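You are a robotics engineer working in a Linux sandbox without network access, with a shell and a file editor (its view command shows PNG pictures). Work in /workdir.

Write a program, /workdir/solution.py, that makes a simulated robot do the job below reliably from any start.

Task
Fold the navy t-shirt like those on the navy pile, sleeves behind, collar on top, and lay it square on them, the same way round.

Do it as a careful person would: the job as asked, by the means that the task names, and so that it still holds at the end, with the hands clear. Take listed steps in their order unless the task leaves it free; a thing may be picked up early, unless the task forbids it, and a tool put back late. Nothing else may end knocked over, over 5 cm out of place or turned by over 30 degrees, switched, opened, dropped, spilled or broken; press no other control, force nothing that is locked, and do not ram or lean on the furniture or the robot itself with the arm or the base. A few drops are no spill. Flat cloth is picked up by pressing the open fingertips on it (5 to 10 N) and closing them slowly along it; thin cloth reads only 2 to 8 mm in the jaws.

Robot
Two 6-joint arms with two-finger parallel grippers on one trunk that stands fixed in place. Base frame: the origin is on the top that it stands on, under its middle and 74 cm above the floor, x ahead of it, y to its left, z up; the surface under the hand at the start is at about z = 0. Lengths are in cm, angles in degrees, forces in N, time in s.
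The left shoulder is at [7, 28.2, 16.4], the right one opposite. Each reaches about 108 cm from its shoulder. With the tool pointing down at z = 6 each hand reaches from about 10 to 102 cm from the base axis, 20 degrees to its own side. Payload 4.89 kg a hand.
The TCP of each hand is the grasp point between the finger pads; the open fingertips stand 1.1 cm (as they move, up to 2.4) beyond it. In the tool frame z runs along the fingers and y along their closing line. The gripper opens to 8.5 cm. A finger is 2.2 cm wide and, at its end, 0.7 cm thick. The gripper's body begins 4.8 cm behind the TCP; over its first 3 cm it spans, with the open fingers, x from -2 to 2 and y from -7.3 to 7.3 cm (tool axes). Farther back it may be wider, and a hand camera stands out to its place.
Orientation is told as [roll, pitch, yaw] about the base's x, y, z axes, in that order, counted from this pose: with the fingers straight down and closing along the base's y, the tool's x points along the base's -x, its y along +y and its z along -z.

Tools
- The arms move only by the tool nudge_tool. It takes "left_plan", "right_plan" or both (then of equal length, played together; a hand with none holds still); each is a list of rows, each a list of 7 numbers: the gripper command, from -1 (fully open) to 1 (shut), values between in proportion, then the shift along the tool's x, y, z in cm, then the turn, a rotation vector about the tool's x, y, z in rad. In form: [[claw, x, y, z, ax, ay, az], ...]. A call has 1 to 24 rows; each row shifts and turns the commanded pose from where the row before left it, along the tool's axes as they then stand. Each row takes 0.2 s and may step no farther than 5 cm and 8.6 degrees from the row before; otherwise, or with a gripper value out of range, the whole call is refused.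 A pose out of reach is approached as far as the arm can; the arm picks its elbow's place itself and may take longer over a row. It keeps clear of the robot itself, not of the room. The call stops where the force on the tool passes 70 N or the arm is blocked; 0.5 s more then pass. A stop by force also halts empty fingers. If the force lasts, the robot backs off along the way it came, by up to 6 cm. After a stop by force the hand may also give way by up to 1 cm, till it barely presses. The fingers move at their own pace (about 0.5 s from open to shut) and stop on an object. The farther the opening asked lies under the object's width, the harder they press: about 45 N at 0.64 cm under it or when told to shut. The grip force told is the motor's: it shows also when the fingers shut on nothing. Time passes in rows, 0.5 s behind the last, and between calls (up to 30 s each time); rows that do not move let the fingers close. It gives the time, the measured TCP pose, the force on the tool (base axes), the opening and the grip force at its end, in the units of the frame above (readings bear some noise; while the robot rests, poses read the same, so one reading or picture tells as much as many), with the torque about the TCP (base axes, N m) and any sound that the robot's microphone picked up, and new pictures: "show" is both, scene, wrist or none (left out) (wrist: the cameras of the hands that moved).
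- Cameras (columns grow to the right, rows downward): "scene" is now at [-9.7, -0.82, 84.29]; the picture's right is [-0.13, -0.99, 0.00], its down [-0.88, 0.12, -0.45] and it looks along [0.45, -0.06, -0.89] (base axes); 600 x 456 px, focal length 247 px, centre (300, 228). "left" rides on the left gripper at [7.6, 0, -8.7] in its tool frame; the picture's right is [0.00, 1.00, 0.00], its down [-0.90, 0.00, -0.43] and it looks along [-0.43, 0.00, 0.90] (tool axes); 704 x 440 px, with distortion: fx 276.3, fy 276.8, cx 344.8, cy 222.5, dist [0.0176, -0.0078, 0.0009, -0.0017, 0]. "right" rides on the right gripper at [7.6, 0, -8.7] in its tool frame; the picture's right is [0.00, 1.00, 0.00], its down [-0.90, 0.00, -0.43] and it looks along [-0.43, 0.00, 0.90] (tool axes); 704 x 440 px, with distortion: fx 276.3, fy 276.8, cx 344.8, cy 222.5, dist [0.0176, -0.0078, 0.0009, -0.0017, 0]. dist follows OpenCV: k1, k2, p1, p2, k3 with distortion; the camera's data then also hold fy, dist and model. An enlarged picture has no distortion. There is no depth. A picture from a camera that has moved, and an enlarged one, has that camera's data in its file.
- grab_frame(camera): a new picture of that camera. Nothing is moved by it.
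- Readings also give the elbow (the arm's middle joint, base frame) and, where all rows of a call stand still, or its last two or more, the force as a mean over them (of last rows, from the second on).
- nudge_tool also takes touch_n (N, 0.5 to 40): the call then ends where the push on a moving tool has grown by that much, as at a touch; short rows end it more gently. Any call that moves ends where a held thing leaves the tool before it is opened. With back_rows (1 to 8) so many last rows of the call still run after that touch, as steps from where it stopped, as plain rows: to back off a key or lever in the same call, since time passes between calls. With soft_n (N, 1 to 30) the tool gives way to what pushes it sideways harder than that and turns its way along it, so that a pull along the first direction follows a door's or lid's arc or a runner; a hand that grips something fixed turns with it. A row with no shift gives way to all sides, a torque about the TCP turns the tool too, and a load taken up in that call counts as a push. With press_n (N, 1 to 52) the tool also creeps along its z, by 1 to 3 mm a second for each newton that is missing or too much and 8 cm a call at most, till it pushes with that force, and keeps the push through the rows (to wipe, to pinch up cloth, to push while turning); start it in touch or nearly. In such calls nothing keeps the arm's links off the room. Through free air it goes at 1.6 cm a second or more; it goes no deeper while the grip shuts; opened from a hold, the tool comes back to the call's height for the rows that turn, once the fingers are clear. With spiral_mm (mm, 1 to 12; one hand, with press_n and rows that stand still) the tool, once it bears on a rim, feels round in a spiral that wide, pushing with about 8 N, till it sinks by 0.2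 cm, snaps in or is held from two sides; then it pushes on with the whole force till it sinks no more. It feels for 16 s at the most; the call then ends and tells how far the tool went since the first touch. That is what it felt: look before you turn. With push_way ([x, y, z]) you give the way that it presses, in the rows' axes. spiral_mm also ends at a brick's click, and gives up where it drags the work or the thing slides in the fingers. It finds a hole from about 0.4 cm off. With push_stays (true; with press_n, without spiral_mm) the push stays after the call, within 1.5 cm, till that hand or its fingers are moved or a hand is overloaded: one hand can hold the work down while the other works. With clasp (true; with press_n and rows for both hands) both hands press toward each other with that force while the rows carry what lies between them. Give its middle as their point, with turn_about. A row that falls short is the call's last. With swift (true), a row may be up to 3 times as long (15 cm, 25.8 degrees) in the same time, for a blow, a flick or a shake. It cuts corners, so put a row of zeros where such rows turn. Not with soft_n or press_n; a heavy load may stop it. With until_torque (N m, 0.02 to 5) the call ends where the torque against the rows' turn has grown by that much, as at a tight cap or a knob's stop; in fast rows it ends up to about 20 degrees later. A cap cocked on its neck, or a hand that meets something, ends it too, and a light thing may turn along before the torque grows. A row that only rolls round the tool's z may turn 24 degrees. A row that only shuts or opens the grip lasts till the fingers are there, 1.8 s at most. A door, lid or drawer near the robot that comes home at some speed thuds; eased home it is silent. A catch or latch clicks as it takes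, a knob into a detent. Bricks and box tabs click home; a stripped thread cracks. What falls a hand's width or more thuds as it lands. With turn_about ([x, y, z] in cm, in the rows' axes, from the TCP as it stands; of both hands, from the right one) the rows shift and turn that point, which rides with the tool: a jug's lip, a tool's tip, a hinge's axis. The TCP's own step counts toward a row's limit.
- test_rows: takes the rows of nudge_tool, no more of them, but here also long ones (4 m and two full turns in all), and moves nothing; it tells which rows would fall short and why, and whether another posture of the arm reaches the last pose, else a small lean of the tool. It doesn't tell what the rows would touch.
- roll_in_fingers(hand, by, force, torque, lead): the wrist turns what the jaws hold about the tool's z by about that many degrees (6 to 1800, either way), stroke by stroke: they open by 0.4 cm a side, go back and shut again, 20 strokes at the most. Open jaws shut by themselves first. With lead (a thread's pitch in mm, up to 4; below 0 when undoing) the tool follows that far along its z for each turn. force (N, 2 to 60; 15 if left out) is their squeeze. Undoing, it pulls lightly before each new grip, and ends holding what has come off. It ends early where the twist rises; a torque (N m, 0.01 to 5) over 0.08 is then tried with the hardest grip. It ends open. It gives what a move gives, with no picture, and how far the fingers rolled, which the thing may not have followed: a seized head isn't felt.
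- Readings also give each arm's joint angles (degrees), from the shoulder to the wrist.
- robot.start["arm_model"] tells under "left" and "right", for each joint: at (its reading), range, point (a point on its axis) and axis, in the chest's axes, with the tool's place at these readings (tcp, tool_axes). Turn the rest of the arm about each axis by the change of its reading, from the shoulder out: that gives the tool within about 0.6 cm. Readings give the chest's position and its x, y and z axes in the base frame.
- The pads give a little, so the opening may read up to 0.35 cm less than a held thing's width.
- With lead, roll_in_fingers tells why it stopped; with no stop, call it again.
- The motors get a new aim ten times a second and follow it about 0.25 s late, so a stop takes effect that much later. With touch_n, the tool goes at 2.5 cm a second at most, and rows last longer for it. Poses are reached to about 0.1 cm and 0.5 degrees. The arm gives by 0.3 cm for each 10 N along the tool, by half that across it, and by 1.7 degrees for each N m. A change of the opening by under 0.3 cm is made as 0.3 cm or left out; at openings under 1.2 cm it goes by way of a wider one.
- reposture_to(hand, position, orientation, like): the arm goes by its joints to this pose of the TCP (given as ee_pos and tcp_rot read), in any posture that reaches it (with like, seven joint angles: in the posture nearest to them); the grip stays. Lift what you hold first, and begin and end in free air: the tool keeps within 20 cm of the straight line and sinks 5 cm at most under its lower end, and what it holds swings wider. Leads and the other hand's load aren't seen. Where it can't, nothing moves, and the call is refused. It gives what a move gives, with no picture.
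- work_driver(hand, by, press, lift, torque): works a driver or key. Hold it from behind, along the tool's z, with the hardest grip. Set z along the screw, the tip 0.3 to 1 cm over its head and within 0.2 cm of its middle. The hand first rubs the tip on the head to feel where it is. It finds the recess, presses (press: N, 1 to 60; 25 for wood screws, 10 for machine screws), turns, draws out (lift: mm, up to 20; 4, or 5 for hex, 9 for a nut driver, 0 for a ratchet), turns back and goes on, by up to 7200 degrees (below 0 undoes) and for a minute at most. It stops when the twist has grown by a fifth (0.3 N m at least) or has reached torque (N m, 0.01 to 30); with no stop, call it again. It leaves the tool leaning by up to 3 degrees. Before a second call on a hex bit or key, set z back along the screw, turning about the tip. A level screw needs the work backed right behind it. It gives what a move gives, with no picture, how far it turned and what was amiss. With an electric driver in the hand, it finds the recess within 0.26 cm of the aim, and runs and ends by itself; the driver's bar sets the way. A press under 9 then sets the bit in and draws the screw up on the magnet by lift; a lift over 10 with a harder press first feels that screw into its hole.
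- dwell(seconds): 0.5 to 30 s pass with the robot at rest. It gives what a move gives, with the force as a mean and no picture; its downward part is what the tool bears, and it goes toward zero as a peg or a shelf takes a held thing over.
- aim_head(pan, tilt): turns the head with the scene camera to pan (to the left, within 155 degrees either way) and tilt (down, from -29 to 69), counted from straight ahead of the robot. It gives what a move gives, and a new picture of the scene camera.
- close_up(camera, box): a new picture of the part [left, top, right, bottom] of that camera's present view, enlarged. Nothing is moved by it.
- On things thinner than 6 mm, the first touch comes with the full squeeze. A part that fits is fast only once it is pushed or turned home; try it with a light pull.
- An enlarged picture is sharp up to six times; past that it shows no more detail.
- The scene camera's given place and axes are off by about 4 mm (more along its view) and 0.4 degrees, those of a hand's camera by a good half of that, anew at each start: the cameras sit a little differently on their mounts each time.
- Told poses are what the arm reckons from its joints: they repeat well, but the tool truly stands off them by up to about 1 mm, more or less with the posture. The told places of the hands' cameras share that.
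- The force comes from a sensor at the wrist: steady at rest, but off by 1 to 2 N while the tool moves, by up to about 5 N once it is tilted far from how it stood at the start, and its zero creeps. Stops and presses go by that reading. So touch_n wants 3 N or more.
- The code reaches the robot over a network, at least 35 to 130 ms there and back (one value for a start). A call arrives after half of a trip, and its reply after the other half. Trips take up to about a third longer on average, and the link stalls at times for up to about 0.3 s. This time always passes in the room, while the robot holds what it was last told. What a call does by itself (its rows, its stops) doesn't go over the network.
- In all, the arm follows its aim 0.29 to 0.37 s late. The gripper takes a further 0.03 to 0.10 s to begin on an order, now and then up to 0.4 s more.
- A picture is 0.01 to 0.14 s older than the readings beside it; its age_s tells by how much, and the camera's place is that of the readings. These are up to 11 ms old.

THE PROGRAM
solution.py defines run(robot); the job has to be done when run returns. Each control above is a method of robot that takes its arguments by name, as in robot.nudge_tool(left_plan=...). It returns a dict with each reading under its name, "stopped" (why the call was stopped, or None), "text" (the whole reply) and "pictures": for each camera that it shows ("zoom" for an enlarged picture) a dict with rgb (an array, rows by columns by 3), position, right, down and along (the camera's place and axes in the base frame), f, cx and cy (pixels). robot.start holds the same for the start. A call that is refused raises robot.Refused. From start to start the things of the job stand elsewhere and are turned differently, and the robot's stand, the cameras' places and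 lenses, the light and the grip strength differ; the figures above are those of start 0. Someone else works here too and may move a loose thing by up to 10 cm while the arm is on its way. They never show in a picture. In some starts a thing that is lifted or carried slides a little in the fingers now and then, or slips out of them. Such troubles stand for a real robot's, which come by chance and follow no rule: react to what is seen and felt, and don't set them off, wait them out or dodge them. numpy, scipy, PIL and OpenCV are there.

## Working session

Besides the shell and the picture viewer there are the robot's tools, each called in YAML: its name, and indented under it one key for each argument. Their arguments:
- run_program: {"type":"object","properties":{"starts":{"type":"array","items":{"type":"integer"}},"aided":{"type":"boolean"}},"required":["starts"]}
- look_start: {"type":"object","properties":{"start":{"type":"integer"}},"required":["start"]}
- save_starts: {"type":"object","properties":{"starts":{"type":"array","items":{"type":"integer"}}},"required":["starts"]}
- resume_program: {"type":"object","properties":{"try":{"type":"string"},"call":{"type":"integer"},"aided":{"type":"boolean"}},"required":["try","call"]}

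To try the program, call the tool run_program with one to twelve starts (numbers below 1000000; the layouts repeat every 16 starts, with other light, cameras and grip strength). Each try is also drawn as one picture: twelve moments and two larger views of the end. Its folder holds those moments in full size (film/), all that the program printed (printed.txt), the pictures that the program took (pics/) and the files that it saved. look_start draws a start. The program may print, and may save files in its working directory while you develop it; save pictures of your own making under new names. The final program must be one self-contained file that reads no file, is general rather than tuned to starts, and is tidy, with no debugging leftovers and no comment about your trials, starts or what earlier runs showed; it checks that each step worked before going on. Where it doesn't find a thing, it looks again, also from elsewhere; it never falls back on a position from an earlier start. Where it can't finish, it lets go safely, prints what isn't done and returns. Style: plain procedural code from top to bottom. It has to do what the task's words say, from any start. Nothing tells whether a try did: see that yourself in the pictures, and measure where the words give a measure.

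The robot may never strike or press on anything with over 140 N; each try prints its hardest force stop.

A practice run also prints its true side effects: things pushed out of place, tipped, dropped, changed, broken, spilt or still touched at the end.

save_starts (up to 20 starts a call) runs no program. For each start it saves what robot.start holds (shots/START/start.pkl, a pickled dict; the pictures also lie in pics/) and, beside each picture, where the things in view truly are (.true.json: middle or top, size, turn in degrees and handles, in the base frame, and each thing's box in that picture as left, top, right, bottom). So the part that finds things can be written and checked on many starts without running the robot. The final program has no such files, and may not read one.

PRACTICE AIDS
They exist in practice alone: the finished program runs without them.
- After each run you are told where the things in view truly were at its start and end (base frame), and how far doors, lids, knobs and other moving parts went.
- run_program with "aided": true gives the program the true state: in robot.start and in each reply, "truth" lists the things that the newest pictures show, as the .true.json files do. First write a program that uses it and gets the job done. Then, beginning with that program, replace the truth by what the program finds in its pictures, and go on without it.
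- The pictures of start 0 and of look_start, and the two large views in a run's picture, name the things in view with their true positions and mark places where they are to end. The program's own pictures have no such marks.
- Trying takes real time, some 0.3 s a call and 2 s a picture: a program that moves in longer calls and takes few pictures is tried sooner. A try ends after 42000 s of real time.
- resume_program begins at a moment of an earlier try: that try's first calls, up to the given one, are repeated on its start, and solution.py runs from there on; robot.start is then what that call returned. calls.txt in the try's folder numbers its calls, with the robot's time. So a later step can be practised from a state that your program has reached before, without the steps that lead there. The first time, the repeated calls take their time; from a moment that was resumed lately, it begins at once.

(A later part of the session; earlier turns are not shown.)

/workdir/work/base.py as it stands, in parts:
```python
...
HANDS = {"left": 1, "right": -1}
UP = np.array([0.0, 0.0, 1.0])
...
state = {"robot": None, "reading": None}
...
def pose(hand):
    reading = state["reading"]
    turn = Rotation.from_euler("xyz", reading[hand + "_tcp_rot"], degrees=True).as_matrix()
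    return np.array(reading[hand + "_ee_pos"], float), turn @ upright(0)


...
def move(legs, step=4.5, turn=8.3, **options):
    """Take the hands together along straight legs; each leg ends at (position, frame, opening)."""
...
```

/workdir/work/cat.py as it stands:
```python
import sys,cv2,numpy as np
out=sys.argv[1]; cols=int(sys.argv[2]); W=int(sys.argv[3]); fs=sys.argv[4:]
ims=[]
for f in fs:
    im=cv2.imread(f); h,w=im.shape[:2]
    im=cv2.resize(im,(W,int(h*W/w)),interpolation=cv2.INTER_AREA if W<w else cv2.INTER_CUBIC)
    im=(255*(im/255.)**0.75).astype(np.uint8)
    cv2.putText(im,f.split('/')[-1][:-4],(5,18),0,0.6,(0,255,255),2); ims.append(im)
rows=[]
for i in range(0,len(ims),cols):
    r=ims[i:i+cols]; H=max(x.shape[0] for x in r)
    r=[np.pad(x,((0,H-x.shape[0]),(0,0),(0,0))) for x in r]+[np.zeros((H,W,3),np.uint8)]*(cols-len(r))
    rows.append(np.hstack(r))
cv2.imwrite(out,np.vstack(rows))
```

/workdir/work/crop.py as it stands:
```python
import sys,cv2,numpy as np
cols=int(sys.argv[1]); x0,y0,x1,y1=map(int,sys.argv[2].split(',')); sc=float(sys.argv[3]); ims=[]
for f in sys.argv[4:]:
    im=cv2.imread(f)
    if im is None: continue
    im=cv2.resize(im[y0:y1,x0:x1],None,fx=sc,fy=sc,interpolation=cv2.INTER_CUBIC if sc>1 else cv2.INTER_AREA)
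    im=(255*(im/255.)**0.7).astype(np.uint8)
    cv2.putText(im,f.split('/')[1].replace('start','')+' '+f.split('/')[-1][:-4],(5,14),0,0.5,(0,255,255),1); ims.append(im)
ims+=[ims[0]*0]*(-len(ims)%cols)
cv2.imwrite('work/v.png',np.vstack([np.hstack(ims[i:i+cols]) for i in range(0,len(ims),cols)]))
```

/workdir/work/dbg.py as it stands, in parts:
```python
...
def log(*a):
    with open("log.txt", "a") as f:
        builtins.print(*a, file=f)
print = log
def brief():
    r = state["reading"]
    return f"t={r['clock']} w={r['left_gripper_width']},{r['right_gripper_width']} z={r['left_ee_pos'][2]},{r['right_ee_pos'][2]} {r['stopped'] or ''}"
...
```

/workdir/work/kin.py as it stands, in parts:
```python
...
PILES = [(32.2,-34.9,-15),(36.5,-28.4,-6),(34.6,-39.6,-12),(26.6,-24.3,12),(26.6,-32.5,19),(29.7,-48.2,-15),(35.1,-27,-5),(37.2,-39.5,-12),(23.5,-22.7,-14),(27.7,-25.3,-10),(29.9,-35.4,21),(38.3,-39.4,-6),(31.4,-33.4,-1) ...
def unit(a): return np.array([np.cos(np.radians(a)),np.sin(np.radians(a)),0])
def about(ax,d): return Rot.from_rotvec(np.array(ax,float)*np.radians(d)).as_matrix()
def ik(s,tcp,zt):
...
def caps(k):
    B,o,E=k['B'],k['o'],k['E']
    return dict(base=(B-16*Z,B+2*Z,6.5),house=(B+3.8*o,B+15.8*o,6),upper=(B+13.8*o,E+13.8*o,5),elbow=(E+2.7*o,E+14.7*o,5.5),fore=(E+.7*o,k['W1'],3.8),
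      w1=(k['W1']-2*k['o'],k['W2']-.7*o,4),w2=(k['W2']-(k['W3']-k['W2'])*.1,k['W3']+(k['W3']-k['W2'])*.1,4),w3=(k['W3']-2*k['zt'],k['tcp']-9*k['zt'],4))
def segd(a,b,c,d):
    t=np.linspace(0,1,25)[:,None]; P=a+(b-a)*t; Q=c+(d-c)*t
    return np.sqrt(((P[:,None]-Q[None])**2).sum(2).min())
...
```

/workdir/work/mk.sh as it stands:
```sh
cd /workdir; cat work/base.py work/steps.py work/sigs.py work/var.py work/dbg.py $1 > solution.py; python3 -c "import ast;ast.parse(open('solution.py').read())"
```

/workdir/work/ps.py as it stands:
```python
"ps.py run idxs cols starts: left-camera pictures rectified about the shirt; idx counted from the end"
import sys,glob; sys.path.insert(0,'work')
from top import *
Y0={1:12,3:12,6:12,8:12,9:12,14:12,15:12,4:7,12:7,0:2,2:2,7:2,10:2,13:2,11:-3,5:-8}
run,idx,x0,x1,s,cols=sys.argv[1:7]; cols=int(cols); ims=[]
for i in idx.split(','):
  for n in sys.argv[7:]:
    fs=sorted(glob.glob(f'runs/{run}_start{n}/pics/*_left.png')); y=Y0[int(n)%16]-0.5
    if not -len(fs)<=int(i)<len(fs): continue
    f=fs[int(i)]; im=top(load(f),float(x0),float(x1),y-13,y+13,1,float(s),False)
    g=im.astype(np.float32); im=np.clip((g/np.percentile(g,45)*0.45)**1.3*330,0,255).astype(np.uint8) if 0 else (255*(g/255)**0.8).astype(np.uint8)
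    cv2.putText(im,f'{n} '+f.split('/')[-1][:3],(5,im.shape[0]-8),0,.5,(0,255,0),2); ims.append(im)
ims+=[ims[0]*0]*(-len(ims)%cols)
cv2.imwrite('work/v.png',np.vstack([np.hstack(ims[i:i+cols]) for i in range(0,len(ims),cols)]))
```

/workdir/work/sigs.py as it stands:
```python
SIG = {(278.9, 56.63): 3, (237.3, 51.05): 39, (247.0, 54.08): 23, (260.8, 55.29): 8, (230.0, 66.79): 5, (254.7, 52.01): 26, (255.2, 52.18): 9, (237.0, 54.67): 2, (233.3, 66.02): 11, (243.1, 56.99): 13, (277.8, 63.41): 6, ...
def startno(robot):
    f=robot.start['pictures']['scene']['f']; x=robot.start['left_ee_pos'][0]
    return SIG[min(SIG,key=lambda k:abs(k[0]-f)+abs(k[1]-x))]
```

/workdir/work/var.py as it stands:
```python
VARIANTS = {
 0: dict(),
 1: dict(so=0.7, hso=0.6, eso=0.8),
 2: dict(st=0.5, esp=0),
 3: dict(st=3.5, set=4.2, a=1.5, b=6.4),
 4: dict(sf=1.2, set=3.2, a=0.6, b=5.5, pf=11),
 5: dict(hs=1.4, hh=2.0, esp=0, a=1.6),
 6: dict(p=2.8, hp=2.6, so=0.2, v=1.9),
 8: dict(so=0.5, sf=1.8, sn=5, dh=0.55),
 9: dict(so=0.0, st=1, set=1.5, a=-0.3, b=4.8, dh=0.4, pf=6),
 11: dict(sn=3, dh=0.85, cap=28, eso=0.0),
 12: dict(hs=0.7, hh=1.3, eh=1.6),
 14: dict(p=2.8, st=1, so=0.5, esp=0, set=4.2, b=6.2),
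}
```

View /workdir/work/v.png

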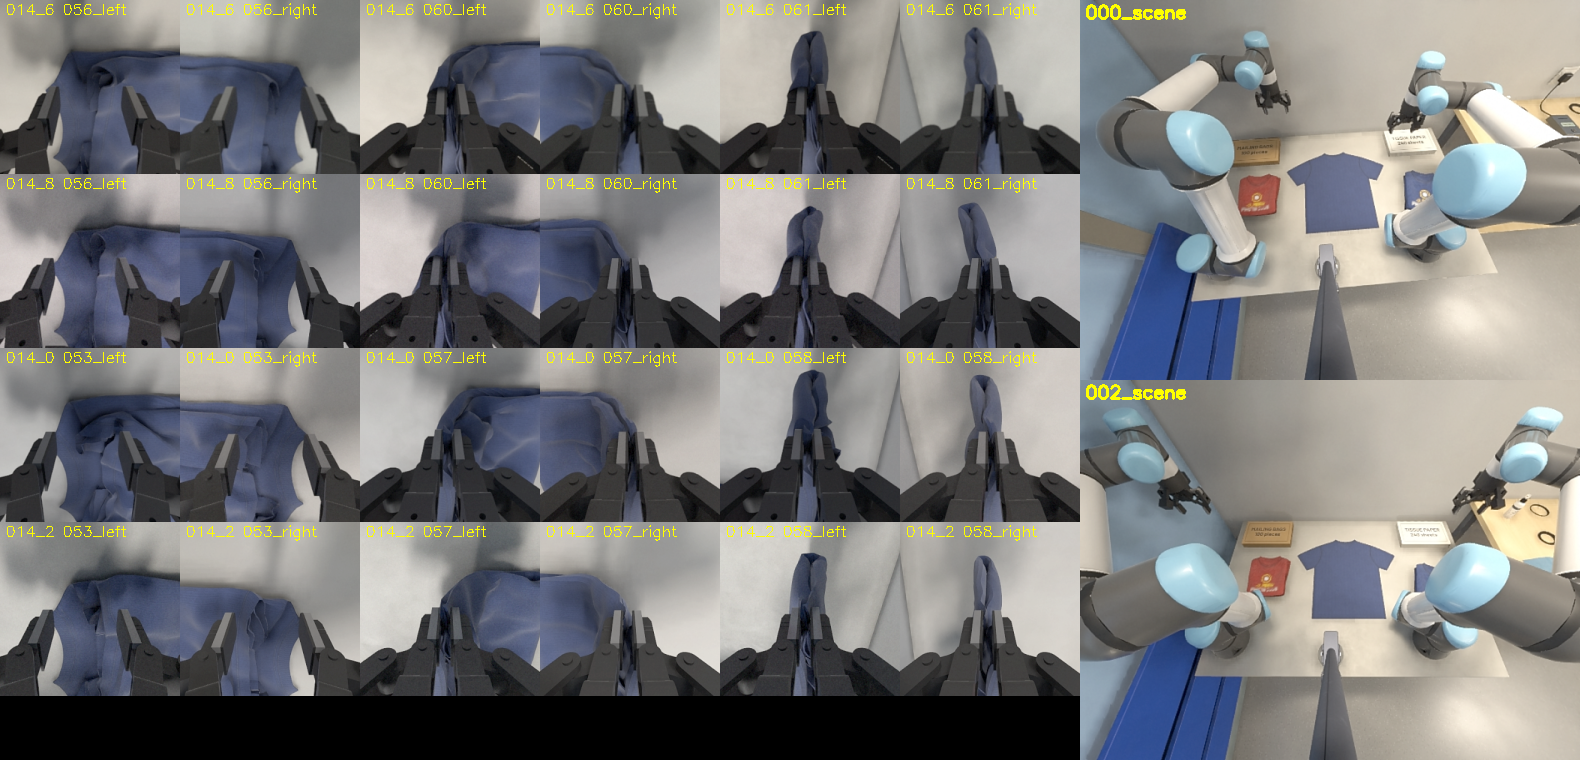

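```bash
cd /workdir && ls runs/014_start6/film runs/014_start8/film | tr '\n' ' '; tail -n 14 runs/014_start6/calls.txt | cut -c1-100; python3 work/cat.py work/v.png 3 520 $(ls runs/014_start6/film/* | tail -4 | head -3) $(ls runs/014_start8/film/* | tail -4| head -3)
```

```text
runs/014_start6/film: 00_0s.png 01_11s.png 02_18s.png 03_29s.png 04_41s.png 05_54s.png 06_59s.png 07_71s.png 08_82s.png 09_95s.png 10_100s.png 11_102s.png  runs/014_start8/film: 00_0s.png 01_12s.png 02_19s.png 03_31s.png 04_45s.png 05_51s.png 06_63s.png 07_71s.png 08_77s.png 09_89s.png 10_97s.png 11_105s.png 43 75.4 s test_rows
44 78.9 s nudge_tool
45 79.9 s nudge_tool
46 82.4 s nudge_tool
47 84.5 s nudge_tool
48 86.8 s nudge_tool
49 86.9 s grab_frame
50 87.0 s test_rows
51 91.1 s nudge_tool
52 94.6 s nudge_tool
53 96.4 s nudge_tool
54 98.5 s nudge_tool
55 99.6 s nudge_tool
56 102.5 s nudge_tool
```

View /workdir/work/v.png

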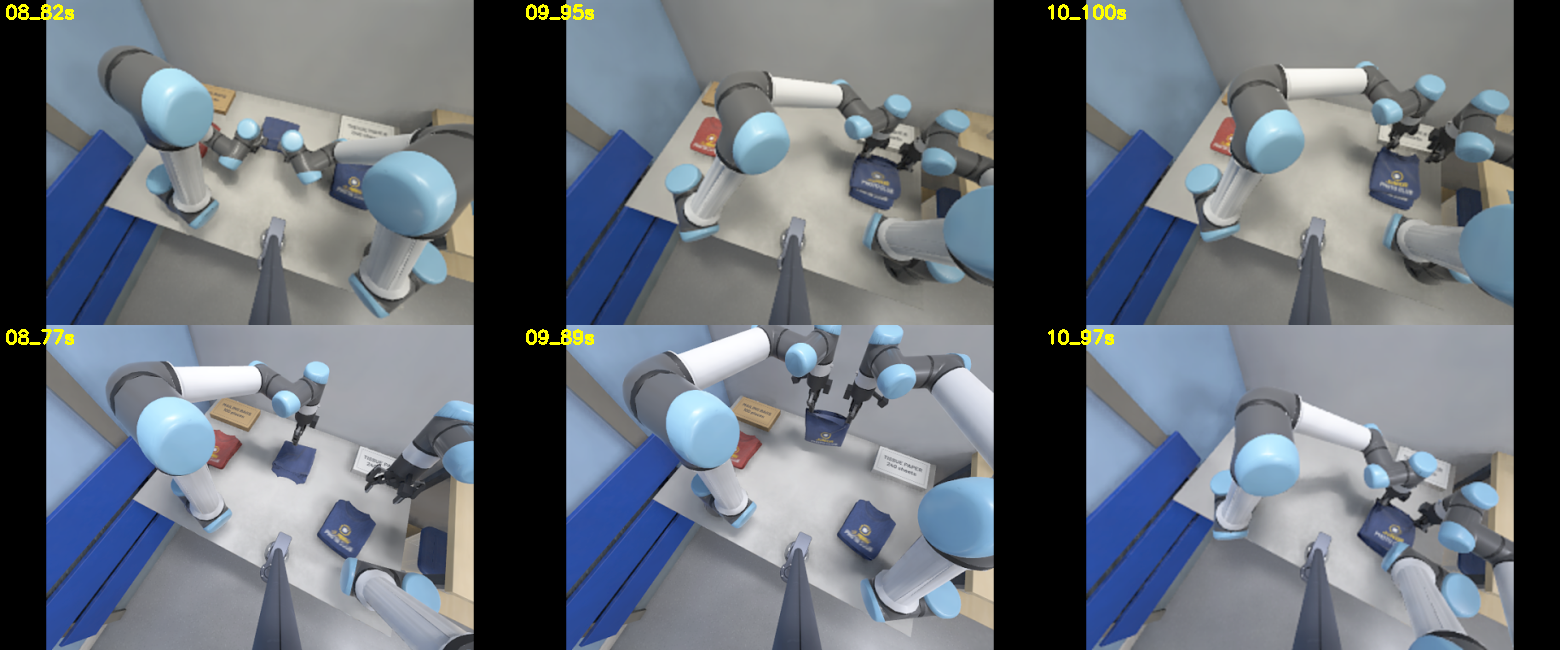

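```bash
cd /workdir && tail -n 5 runs/014_start6/log.txt | cut -c1-150; python3 -c "
import cv2;print(cv2.imread('runs/014_start6/film/10_100s.png').shape)"; python3 work/crop.py 3 370,120,560,270 2.7 runs/014_start6/film/09_95s.png runs/014_start6/film/10_100s.png runs/014_start6/film/11_102s.png
```

```text
scene pile [ 33.5 -27.3   0. ] -4.4 23.1 18.2
end pose 0
laid t=94.6 w=0.56,0.75 z=10.1,9.98 
spread t=98.5 w=5.84,5.8 z=9.48,9.31 
TRUE end {'centre': [37.5, -19.5, 5.8], 'corners': [[39.0, -1.6, 0.3], [31.8, -31.8, 9.6], [44.1, -35.9, 7.1], [44.5, -6.3, 0.5]], 'own_corners': [[45
(400, 640, 3)
```

View /workdir/work/v.png

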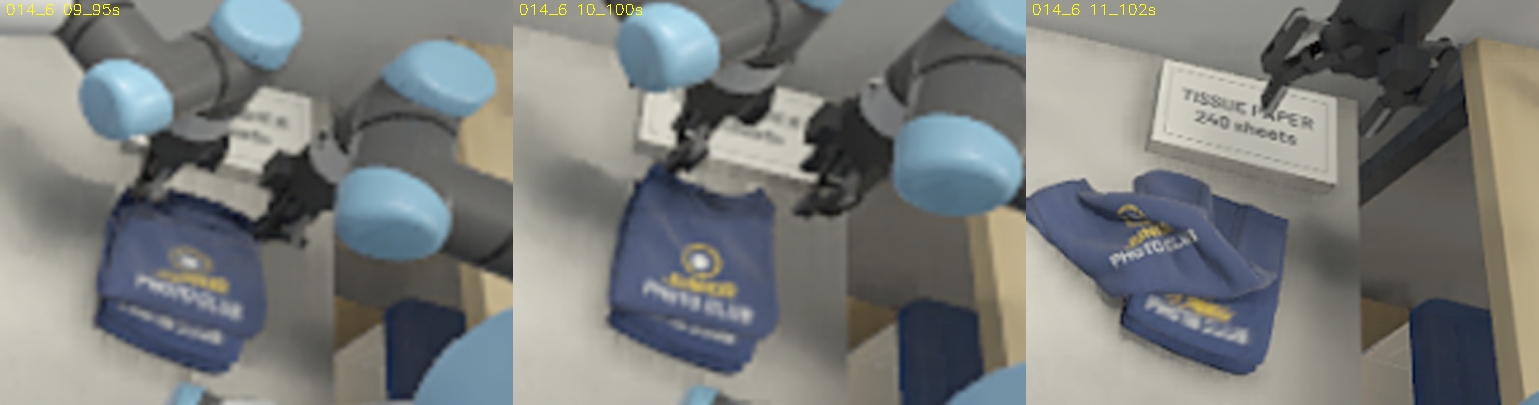

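```bash
cd /workdir && cat > work/x1.py <<'E'

def run(robot):
    state["robot"], state["reading"] = robot, robot.start
    log(brief())
    move({h: [(pose(h)[0] + r * UP, pose(h)[1], w) for r, w in ((0.01, 0), (0.1, 3.5), (0.2, 4.5), (0.3, 4.5))] for h in HANDS}, show="wrist")
    move({h: [(pose(h)[0] + 3 * UP, pose(h)[1], 4.5)] for h in HANDS}, show="wrist")
    move({h: [(pose(h)[0] + 4 * UP, pose(h)[1], 4.5)] for h in HANDS}, show="both")
E
sh work/mk.sh work/x1.py
```

```text
(no output)
```

resume_program:
  try: "014_start6"
  call: 52

```text
start 6: the program ran to its end; ended at 98 s after 3 calls; force stops 0; side effects: none; picture: runs/015_start6/film.png
truly, at the start (base frame, cm): navy t-shirt middle [38.1, 12.0, 0.2], its own corners (two of the hem, then the upper outer ends) [[15.0, -4.7, 0.2], [15.0, 28.6, 0.2], [49.6, 37.2, 0.3], [49.6, -13.2, 0.3]], the middle of its top edge [58.4, 12.0, 0.2], 100% lying open; mailing bags pack middle [62.5, 55.0, 1.8], turned -90.0 degrees; folded red t-shirt middle [36.5, 50.8, 3.1], turned -89.0 degrees; folded red t-shirt middle [36.9, 50.1, 1.0], turned -91.0 degrees; folded navy t-shirt middle [35.1, -27.0, 5.2], turned -95.0 degrees; tissue paper pack middle [62.5, -31.0, 1.8], turned -90.0 degrees; folded navy t-shirt middle [34.9, -27.3, 3.1], turned -94.0 degrees
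truly, at the end (base frame, cm): navy t-shirt middle [35.0, -26.0, 7.6], its own corners (two of the hem, then the upper outer ends) [[45.0, -22.9, 7.3], [44.6, -30.1, 7.2], [35.2, -21.5, 7.8], [38.1, -29.9, 7.1]], the middle of its top edge [45.5, -26.8, 7.0], 26% lying open; folded navy t-shirt middle [35.1, -27.0, 5.2], turned -95.0 degrees; folded navy t-shirt middle [34.9, -27.3, 3.1], turned -94.0 degrees; folded navy t-shirt middle [35.4, -28.1, 1.0], turned -97.0 degrees; tissue paper pack middle [62.5, -31.0, 1.8], turned -90.0 degrees; lens cleaner bottle middle [61.8, -67.0, 21.4], turned -70.0 degrees; microfibre lens cloth middle [28.1, -71.2, 16.1], its own corners [[18.3, -62.8, 16.2], [19.6, -80.5, 16.1], [37.3, -79.3, 16.2], [36.0, -61.7, 16.1]], 100% lying open
```

```bash
cd /workdir; d=$(ls -d runs/* | tail -1); echo $d; cat $d/log.txt; ls $d/pics | grep png | tr '\n' ' '; python3 work/crop.py 4 200,130,500,400 1.25 $(ls $d/pics/*left.png | tail -3) $(ls $d/pics/*right.png | tail -1)
```

```text
runs/015_start6
t=94.6 w=0.56,0.75 z=10.12,10.02 
069_left.png 069_right.png 071_left.png 071_right.png 072_left.png 072_right.png 072_scene.png 
```

View /workdir/work/v.png

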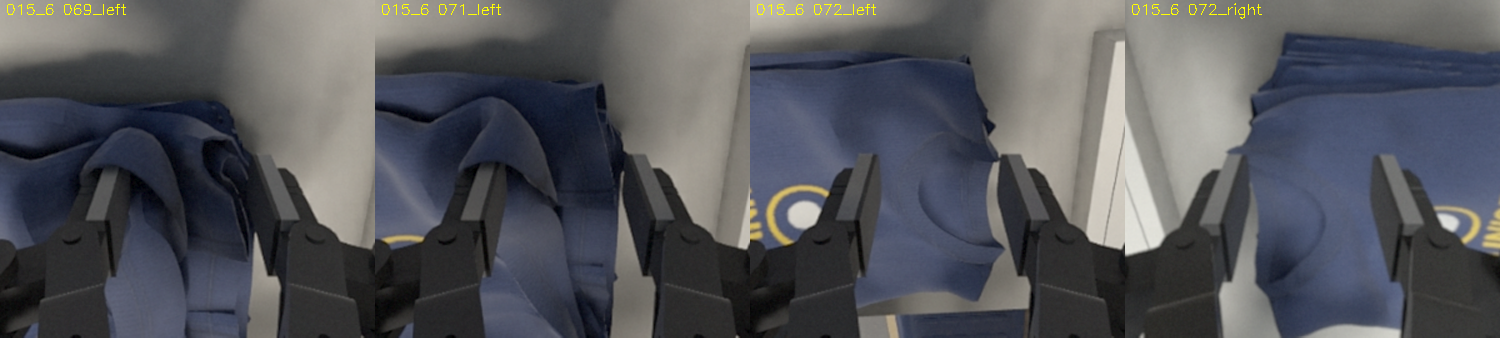

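```bash
cd /workdir && S="0 1 2 4 6 8 11 12"; for n in $S; do echo $n $(grep "^flaps\|^gap" runs/014_start$n/log.txt | sed 's/flaps//' | grep -v "gap [0-9][0-9]") $(grep "^try" runs/014_start$n/log.txt | tail -1); done; python3 work/ps.py 014 -9 12 62 5.5 8 $S; cp work/v.png work/v1.png; python3 work/ps.py 014 -6 34 62 7.4 8 $S; python3 - <<'E'
import cv2,numpy as np
a=cv2.imread('/workdir/work/v1.png');b=cv2.imread('/workdir/work/v.png');W=max(a.shape[1],b.shape[1]);a=cv2.resize(a,(W,a.shape[0]*W//a.shape[1]));cv2.imwrite('/workdir/work/v.png',np.vstack([a,b]))
E
```

```text
0 [ 6.8 16. ] [-0.7 -1.7] [ 6.6 14.8] gap 7.2 [-1.4 -0.1] try 0 0 right
1 [ 6.8 16. ] [-1.5 -1.1] [ 5.8 15.4] gap 8.1 [-0.3 -0.6] try 0 0 right
2 [ 6.8 16.1] [-2.4 -1. ] [ 4.8 15.6] [ 1. -0.8] try 0 0 right
4 [ 6.8 16. ] [-0.1 -0.7] [ 7.2 15.7] [-0.9 -0.4] try 0 0 right
6 [ 6.7 16. ] [-0.2 -1.5] [ 7. 14.9] gap 7.4 [-0.5 -0.6] try 0 0 right
8 [ 6.8 16. ] [-1.3 -1.2] [ 5.9 15.2] gap 7.4 [-0.7 -0.3] try 0 0 right
11 [ 6.8 16.1] [-0.4 -1.7] [ 6.9 14.8] gap 4.0 [ 7.1 15.4] gap 5.1 [-0.1 -0.7] try 0 0 right
12 [ 6.9 16.1] [-0.7 -0.9] [ 6.6 15.6] gap 8.9 [ 0.1 -0.8] try 0 0 right
```

View /workdir/work/v.png

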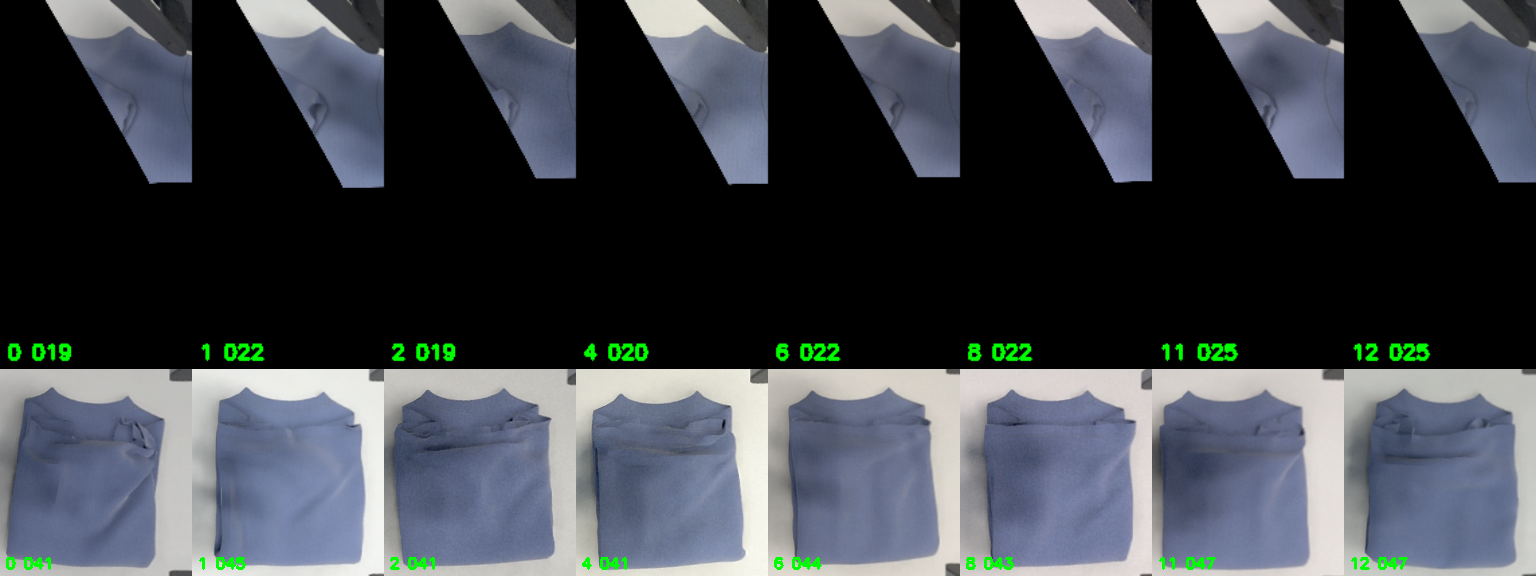

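```bash
cd /workdir && cat work/kin.py | cut -c1-220
```

```text
import numpy as np
from scipy.spatial.transform import Rotation as Rot
Z=np.array([0,0,1.])
PILES = [(32.2,-34.9,-15),(36.5,-28.4,-6),(34.6,-39.6,-12),(26.6,-24.3,12),(26.6,-32.5,19),(29.7,-48.2,-15),(35.1,-27,-5),(37.2,-39.5,-12),(23.5,-22.7,-14),(27.7,-25.3,-10),(29.9,-35.4,21),(38.3,-39.4,-6),(31.4,-33.4,-1)
def unit(a): return np.array([np.cos(np.radians(a)),np.sin(np.radians(a)),0])
def about(ax,d): return Rot.from_rotvec(np.array(ax,float)*np.radians(d)).as_matrix()
def ik(s,tcp,zt):
    "s=+1 left, -1 right"
    B=np.array([6,42*s,16.4]); W3=tcp-24.2*zt; d=W3-B; rr=np.hypot(d[0],d[1])
    if rr<13.5: return None
    th=np.arctan2(d[1],d[0])+s*np.arcsin(13.4/rr)
    r=np.array([np.cos(th),np.sin(th),0]); l=np.array([-np.sin(th),np.cos(th),0]); o=-s*l
    a5=np.cross(zt,l); a5/=np.linalg.norm(a5)
    W2=W3-10*a5; W1=W2-12.7*o; v=W1-B; x,z=v@r,v[2]; D=np.hypot(x,z)
    out=dict(pan=np.degrees(th),D=D,B=B,o=o,r=r,W1=W1,W2=W2,W3=W3,tcp=tcp,zt=zt)
    if D>81.6 or D<11.8: out['E']=None; return out
    a=np.arctan2(z,x)+np.arccos((42.5**2+D*D-39.2**2)/(2*42.5*D))
    out['E']=B+42.5*(np.cos(a)*r+np.sin(a)*Z); out['q2']=90-np.degrees(a)
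    return out
def caps(k):
    B,o,E=k['B'],k['o'],k['E']
    return dict(base=(B-16*Z,B+2*Z,6.5),house=(B+3.8*o,B+15.8*o,6),upper=(B+13.8*o,E+13.8*o,5),elbow=(E+2.7*o,E+14.7*o,5.5),fore=(E+.7*o,k['W1'],3.8),
      w1=(k['W1']-2*k['o'],k['W2']-.7*o,4),w2=(k['W2']-(k['W3']-k['W2'])*.1,k['W3']+(k['W3']-k['W2'])*.1,4),w3=(k['W3']-2*k['zt'],k['tcp']-9*k['zt'],4))
def segd(a,b,c,d):
    t=np.linspace(0,1,25)[:,None]; P=a+(b-a)*t; Q=c+(d-c)*t
    return np.sqrt(((P[:,None]-Q[None])**2).sum(2).min())
if __name__=='__main__':
    for i,(cx,cy,a) in enumerate(PILES):
        C=np.array([cx,cy,0]); e=unit(a); n=unit(a+90); N=C-11.45*e
        line=f'{i:2d}'
        for rho in (0,15,30):
            line+=' |'
            for tau in (0,20,40,60):
                zt=about(n,tau)@about(e,-rho)@(-Z)
                k=ik(-1,N-7.2*n+26*Z-2.35*zt,zt); kl=ik(1,N+7.2*n+27*Z-2.35*zt,zt)
                if k is None or k['E'] is None: line+='   -  '; continue
                cp=caps(k)
                cl=min(segd(*cp[m][:2],N-9.5*n+z*Z,N+9.5*n+z*Z)-cp[m][2] for m in ('base','house','upper','fore') for z in (8,16.4,24))
                line+=f' {cl:4.1f}'+('*' if kl['E'] is None else ' ')
        print(line)
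```

```bash
cd /workdir && cat > work/t_cl.py <<'E'
import sys; sys.path.insert(0,'work')
from kin import *
for i in (8,14,3,4,9,15):
    cx,cy,a=PILES[i]; C=np.array([cx,cy,0]); e=unit(a); n=unit(a+90); N=C-10.4*e+5.6*Z; hang=17.6; line=f'{i:2d}'
    for rho,tau in ((27,35),(36,35),(27,20),(36,20)):
        line+=' |'
        for run,rise,k_ in ((.3,hang+2.5,1),(.8,hang,1),(.25*hang,.8*hang,1),(.45*hang,.62*hang,1),(hang-3,5.5,.5)):
            zt=about(n,tau*k_)@about(e,-rho*k_)@(-Z); tip=N+run*e+rise*Z
            k=ik(-1,tip-7.2*n-2.35*zt,zt); cp=caps(k)
            low=N+max(rise-hang,1)*Z
            cl=min((segd(*cp[m][:2],low+(tip-low)*t-9.7*n,low+(tip-low)*t+9.7*n)-cp[m][2]-1,m) for m in ('base','house','upper','fore') for t in np.linspace(0,1,9))
            line+=f' {cl[0]:4.1f}{cl[1][0]}'
    print(line)
E
python3 work/t_cl.py
```

```text
 8 |  2.4h  2.6h  3.9h  5.2h  4.4h |  3.5h  3.6h  4.8h  5.9b  4.9h |  3.5h  3.7h  4.8h  5.8h  4.7h |  4.4h  4.5h  5.5h  5.9b  5.1h
14 |  4.2h  4.3h  5.2h  6.1h  4.9h |  5.4h  5.5h  6.3h  7.1h  5.5h |  5.7h  5.8h  6.4h  7.1h  5.4h |  6.6h  6.7h  7.3h  7.9h  5.9h
 3 |  6.3b  6.3b  6.3b  6.3b  6.3b |  6.3b  6.3b  6.3b  6.3b  6.3b |  6.3b  6.3b  6.3b  6.3b  6.3b |  6.3b  6.3b  6.3b  6.3b  6.3b
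 4 |  2.0h  2.4h  4.7b  4.7b  4.7b |  3.9h  4.3h  4.7b  4.7b  4.7b |  0.8h  1.3h  4.2h  4.7b  4.7b |  3.5h  3.9h  4.7b  4.7b  4.7b
 9 |  4.9h  5.2h  5.8b  5.8b  5.8b |  5.5h  5.8b  5.8b  5.8b  5.8b |  5.4h  5.7h  5.8b  5.8b  5.8b |  5.8b  5.8b  5.8b  5.8b  5.8b
15 |  5.3b  5.3b  5.3b  5.3b  5.3b |  5.3b  5.3b  5.3b  5.3b  5.3b |  5.3b  5.3b  5.3b  5.3b  5.3b |  5.3b  5.3b  5.3b  5.3b  5.3b
```

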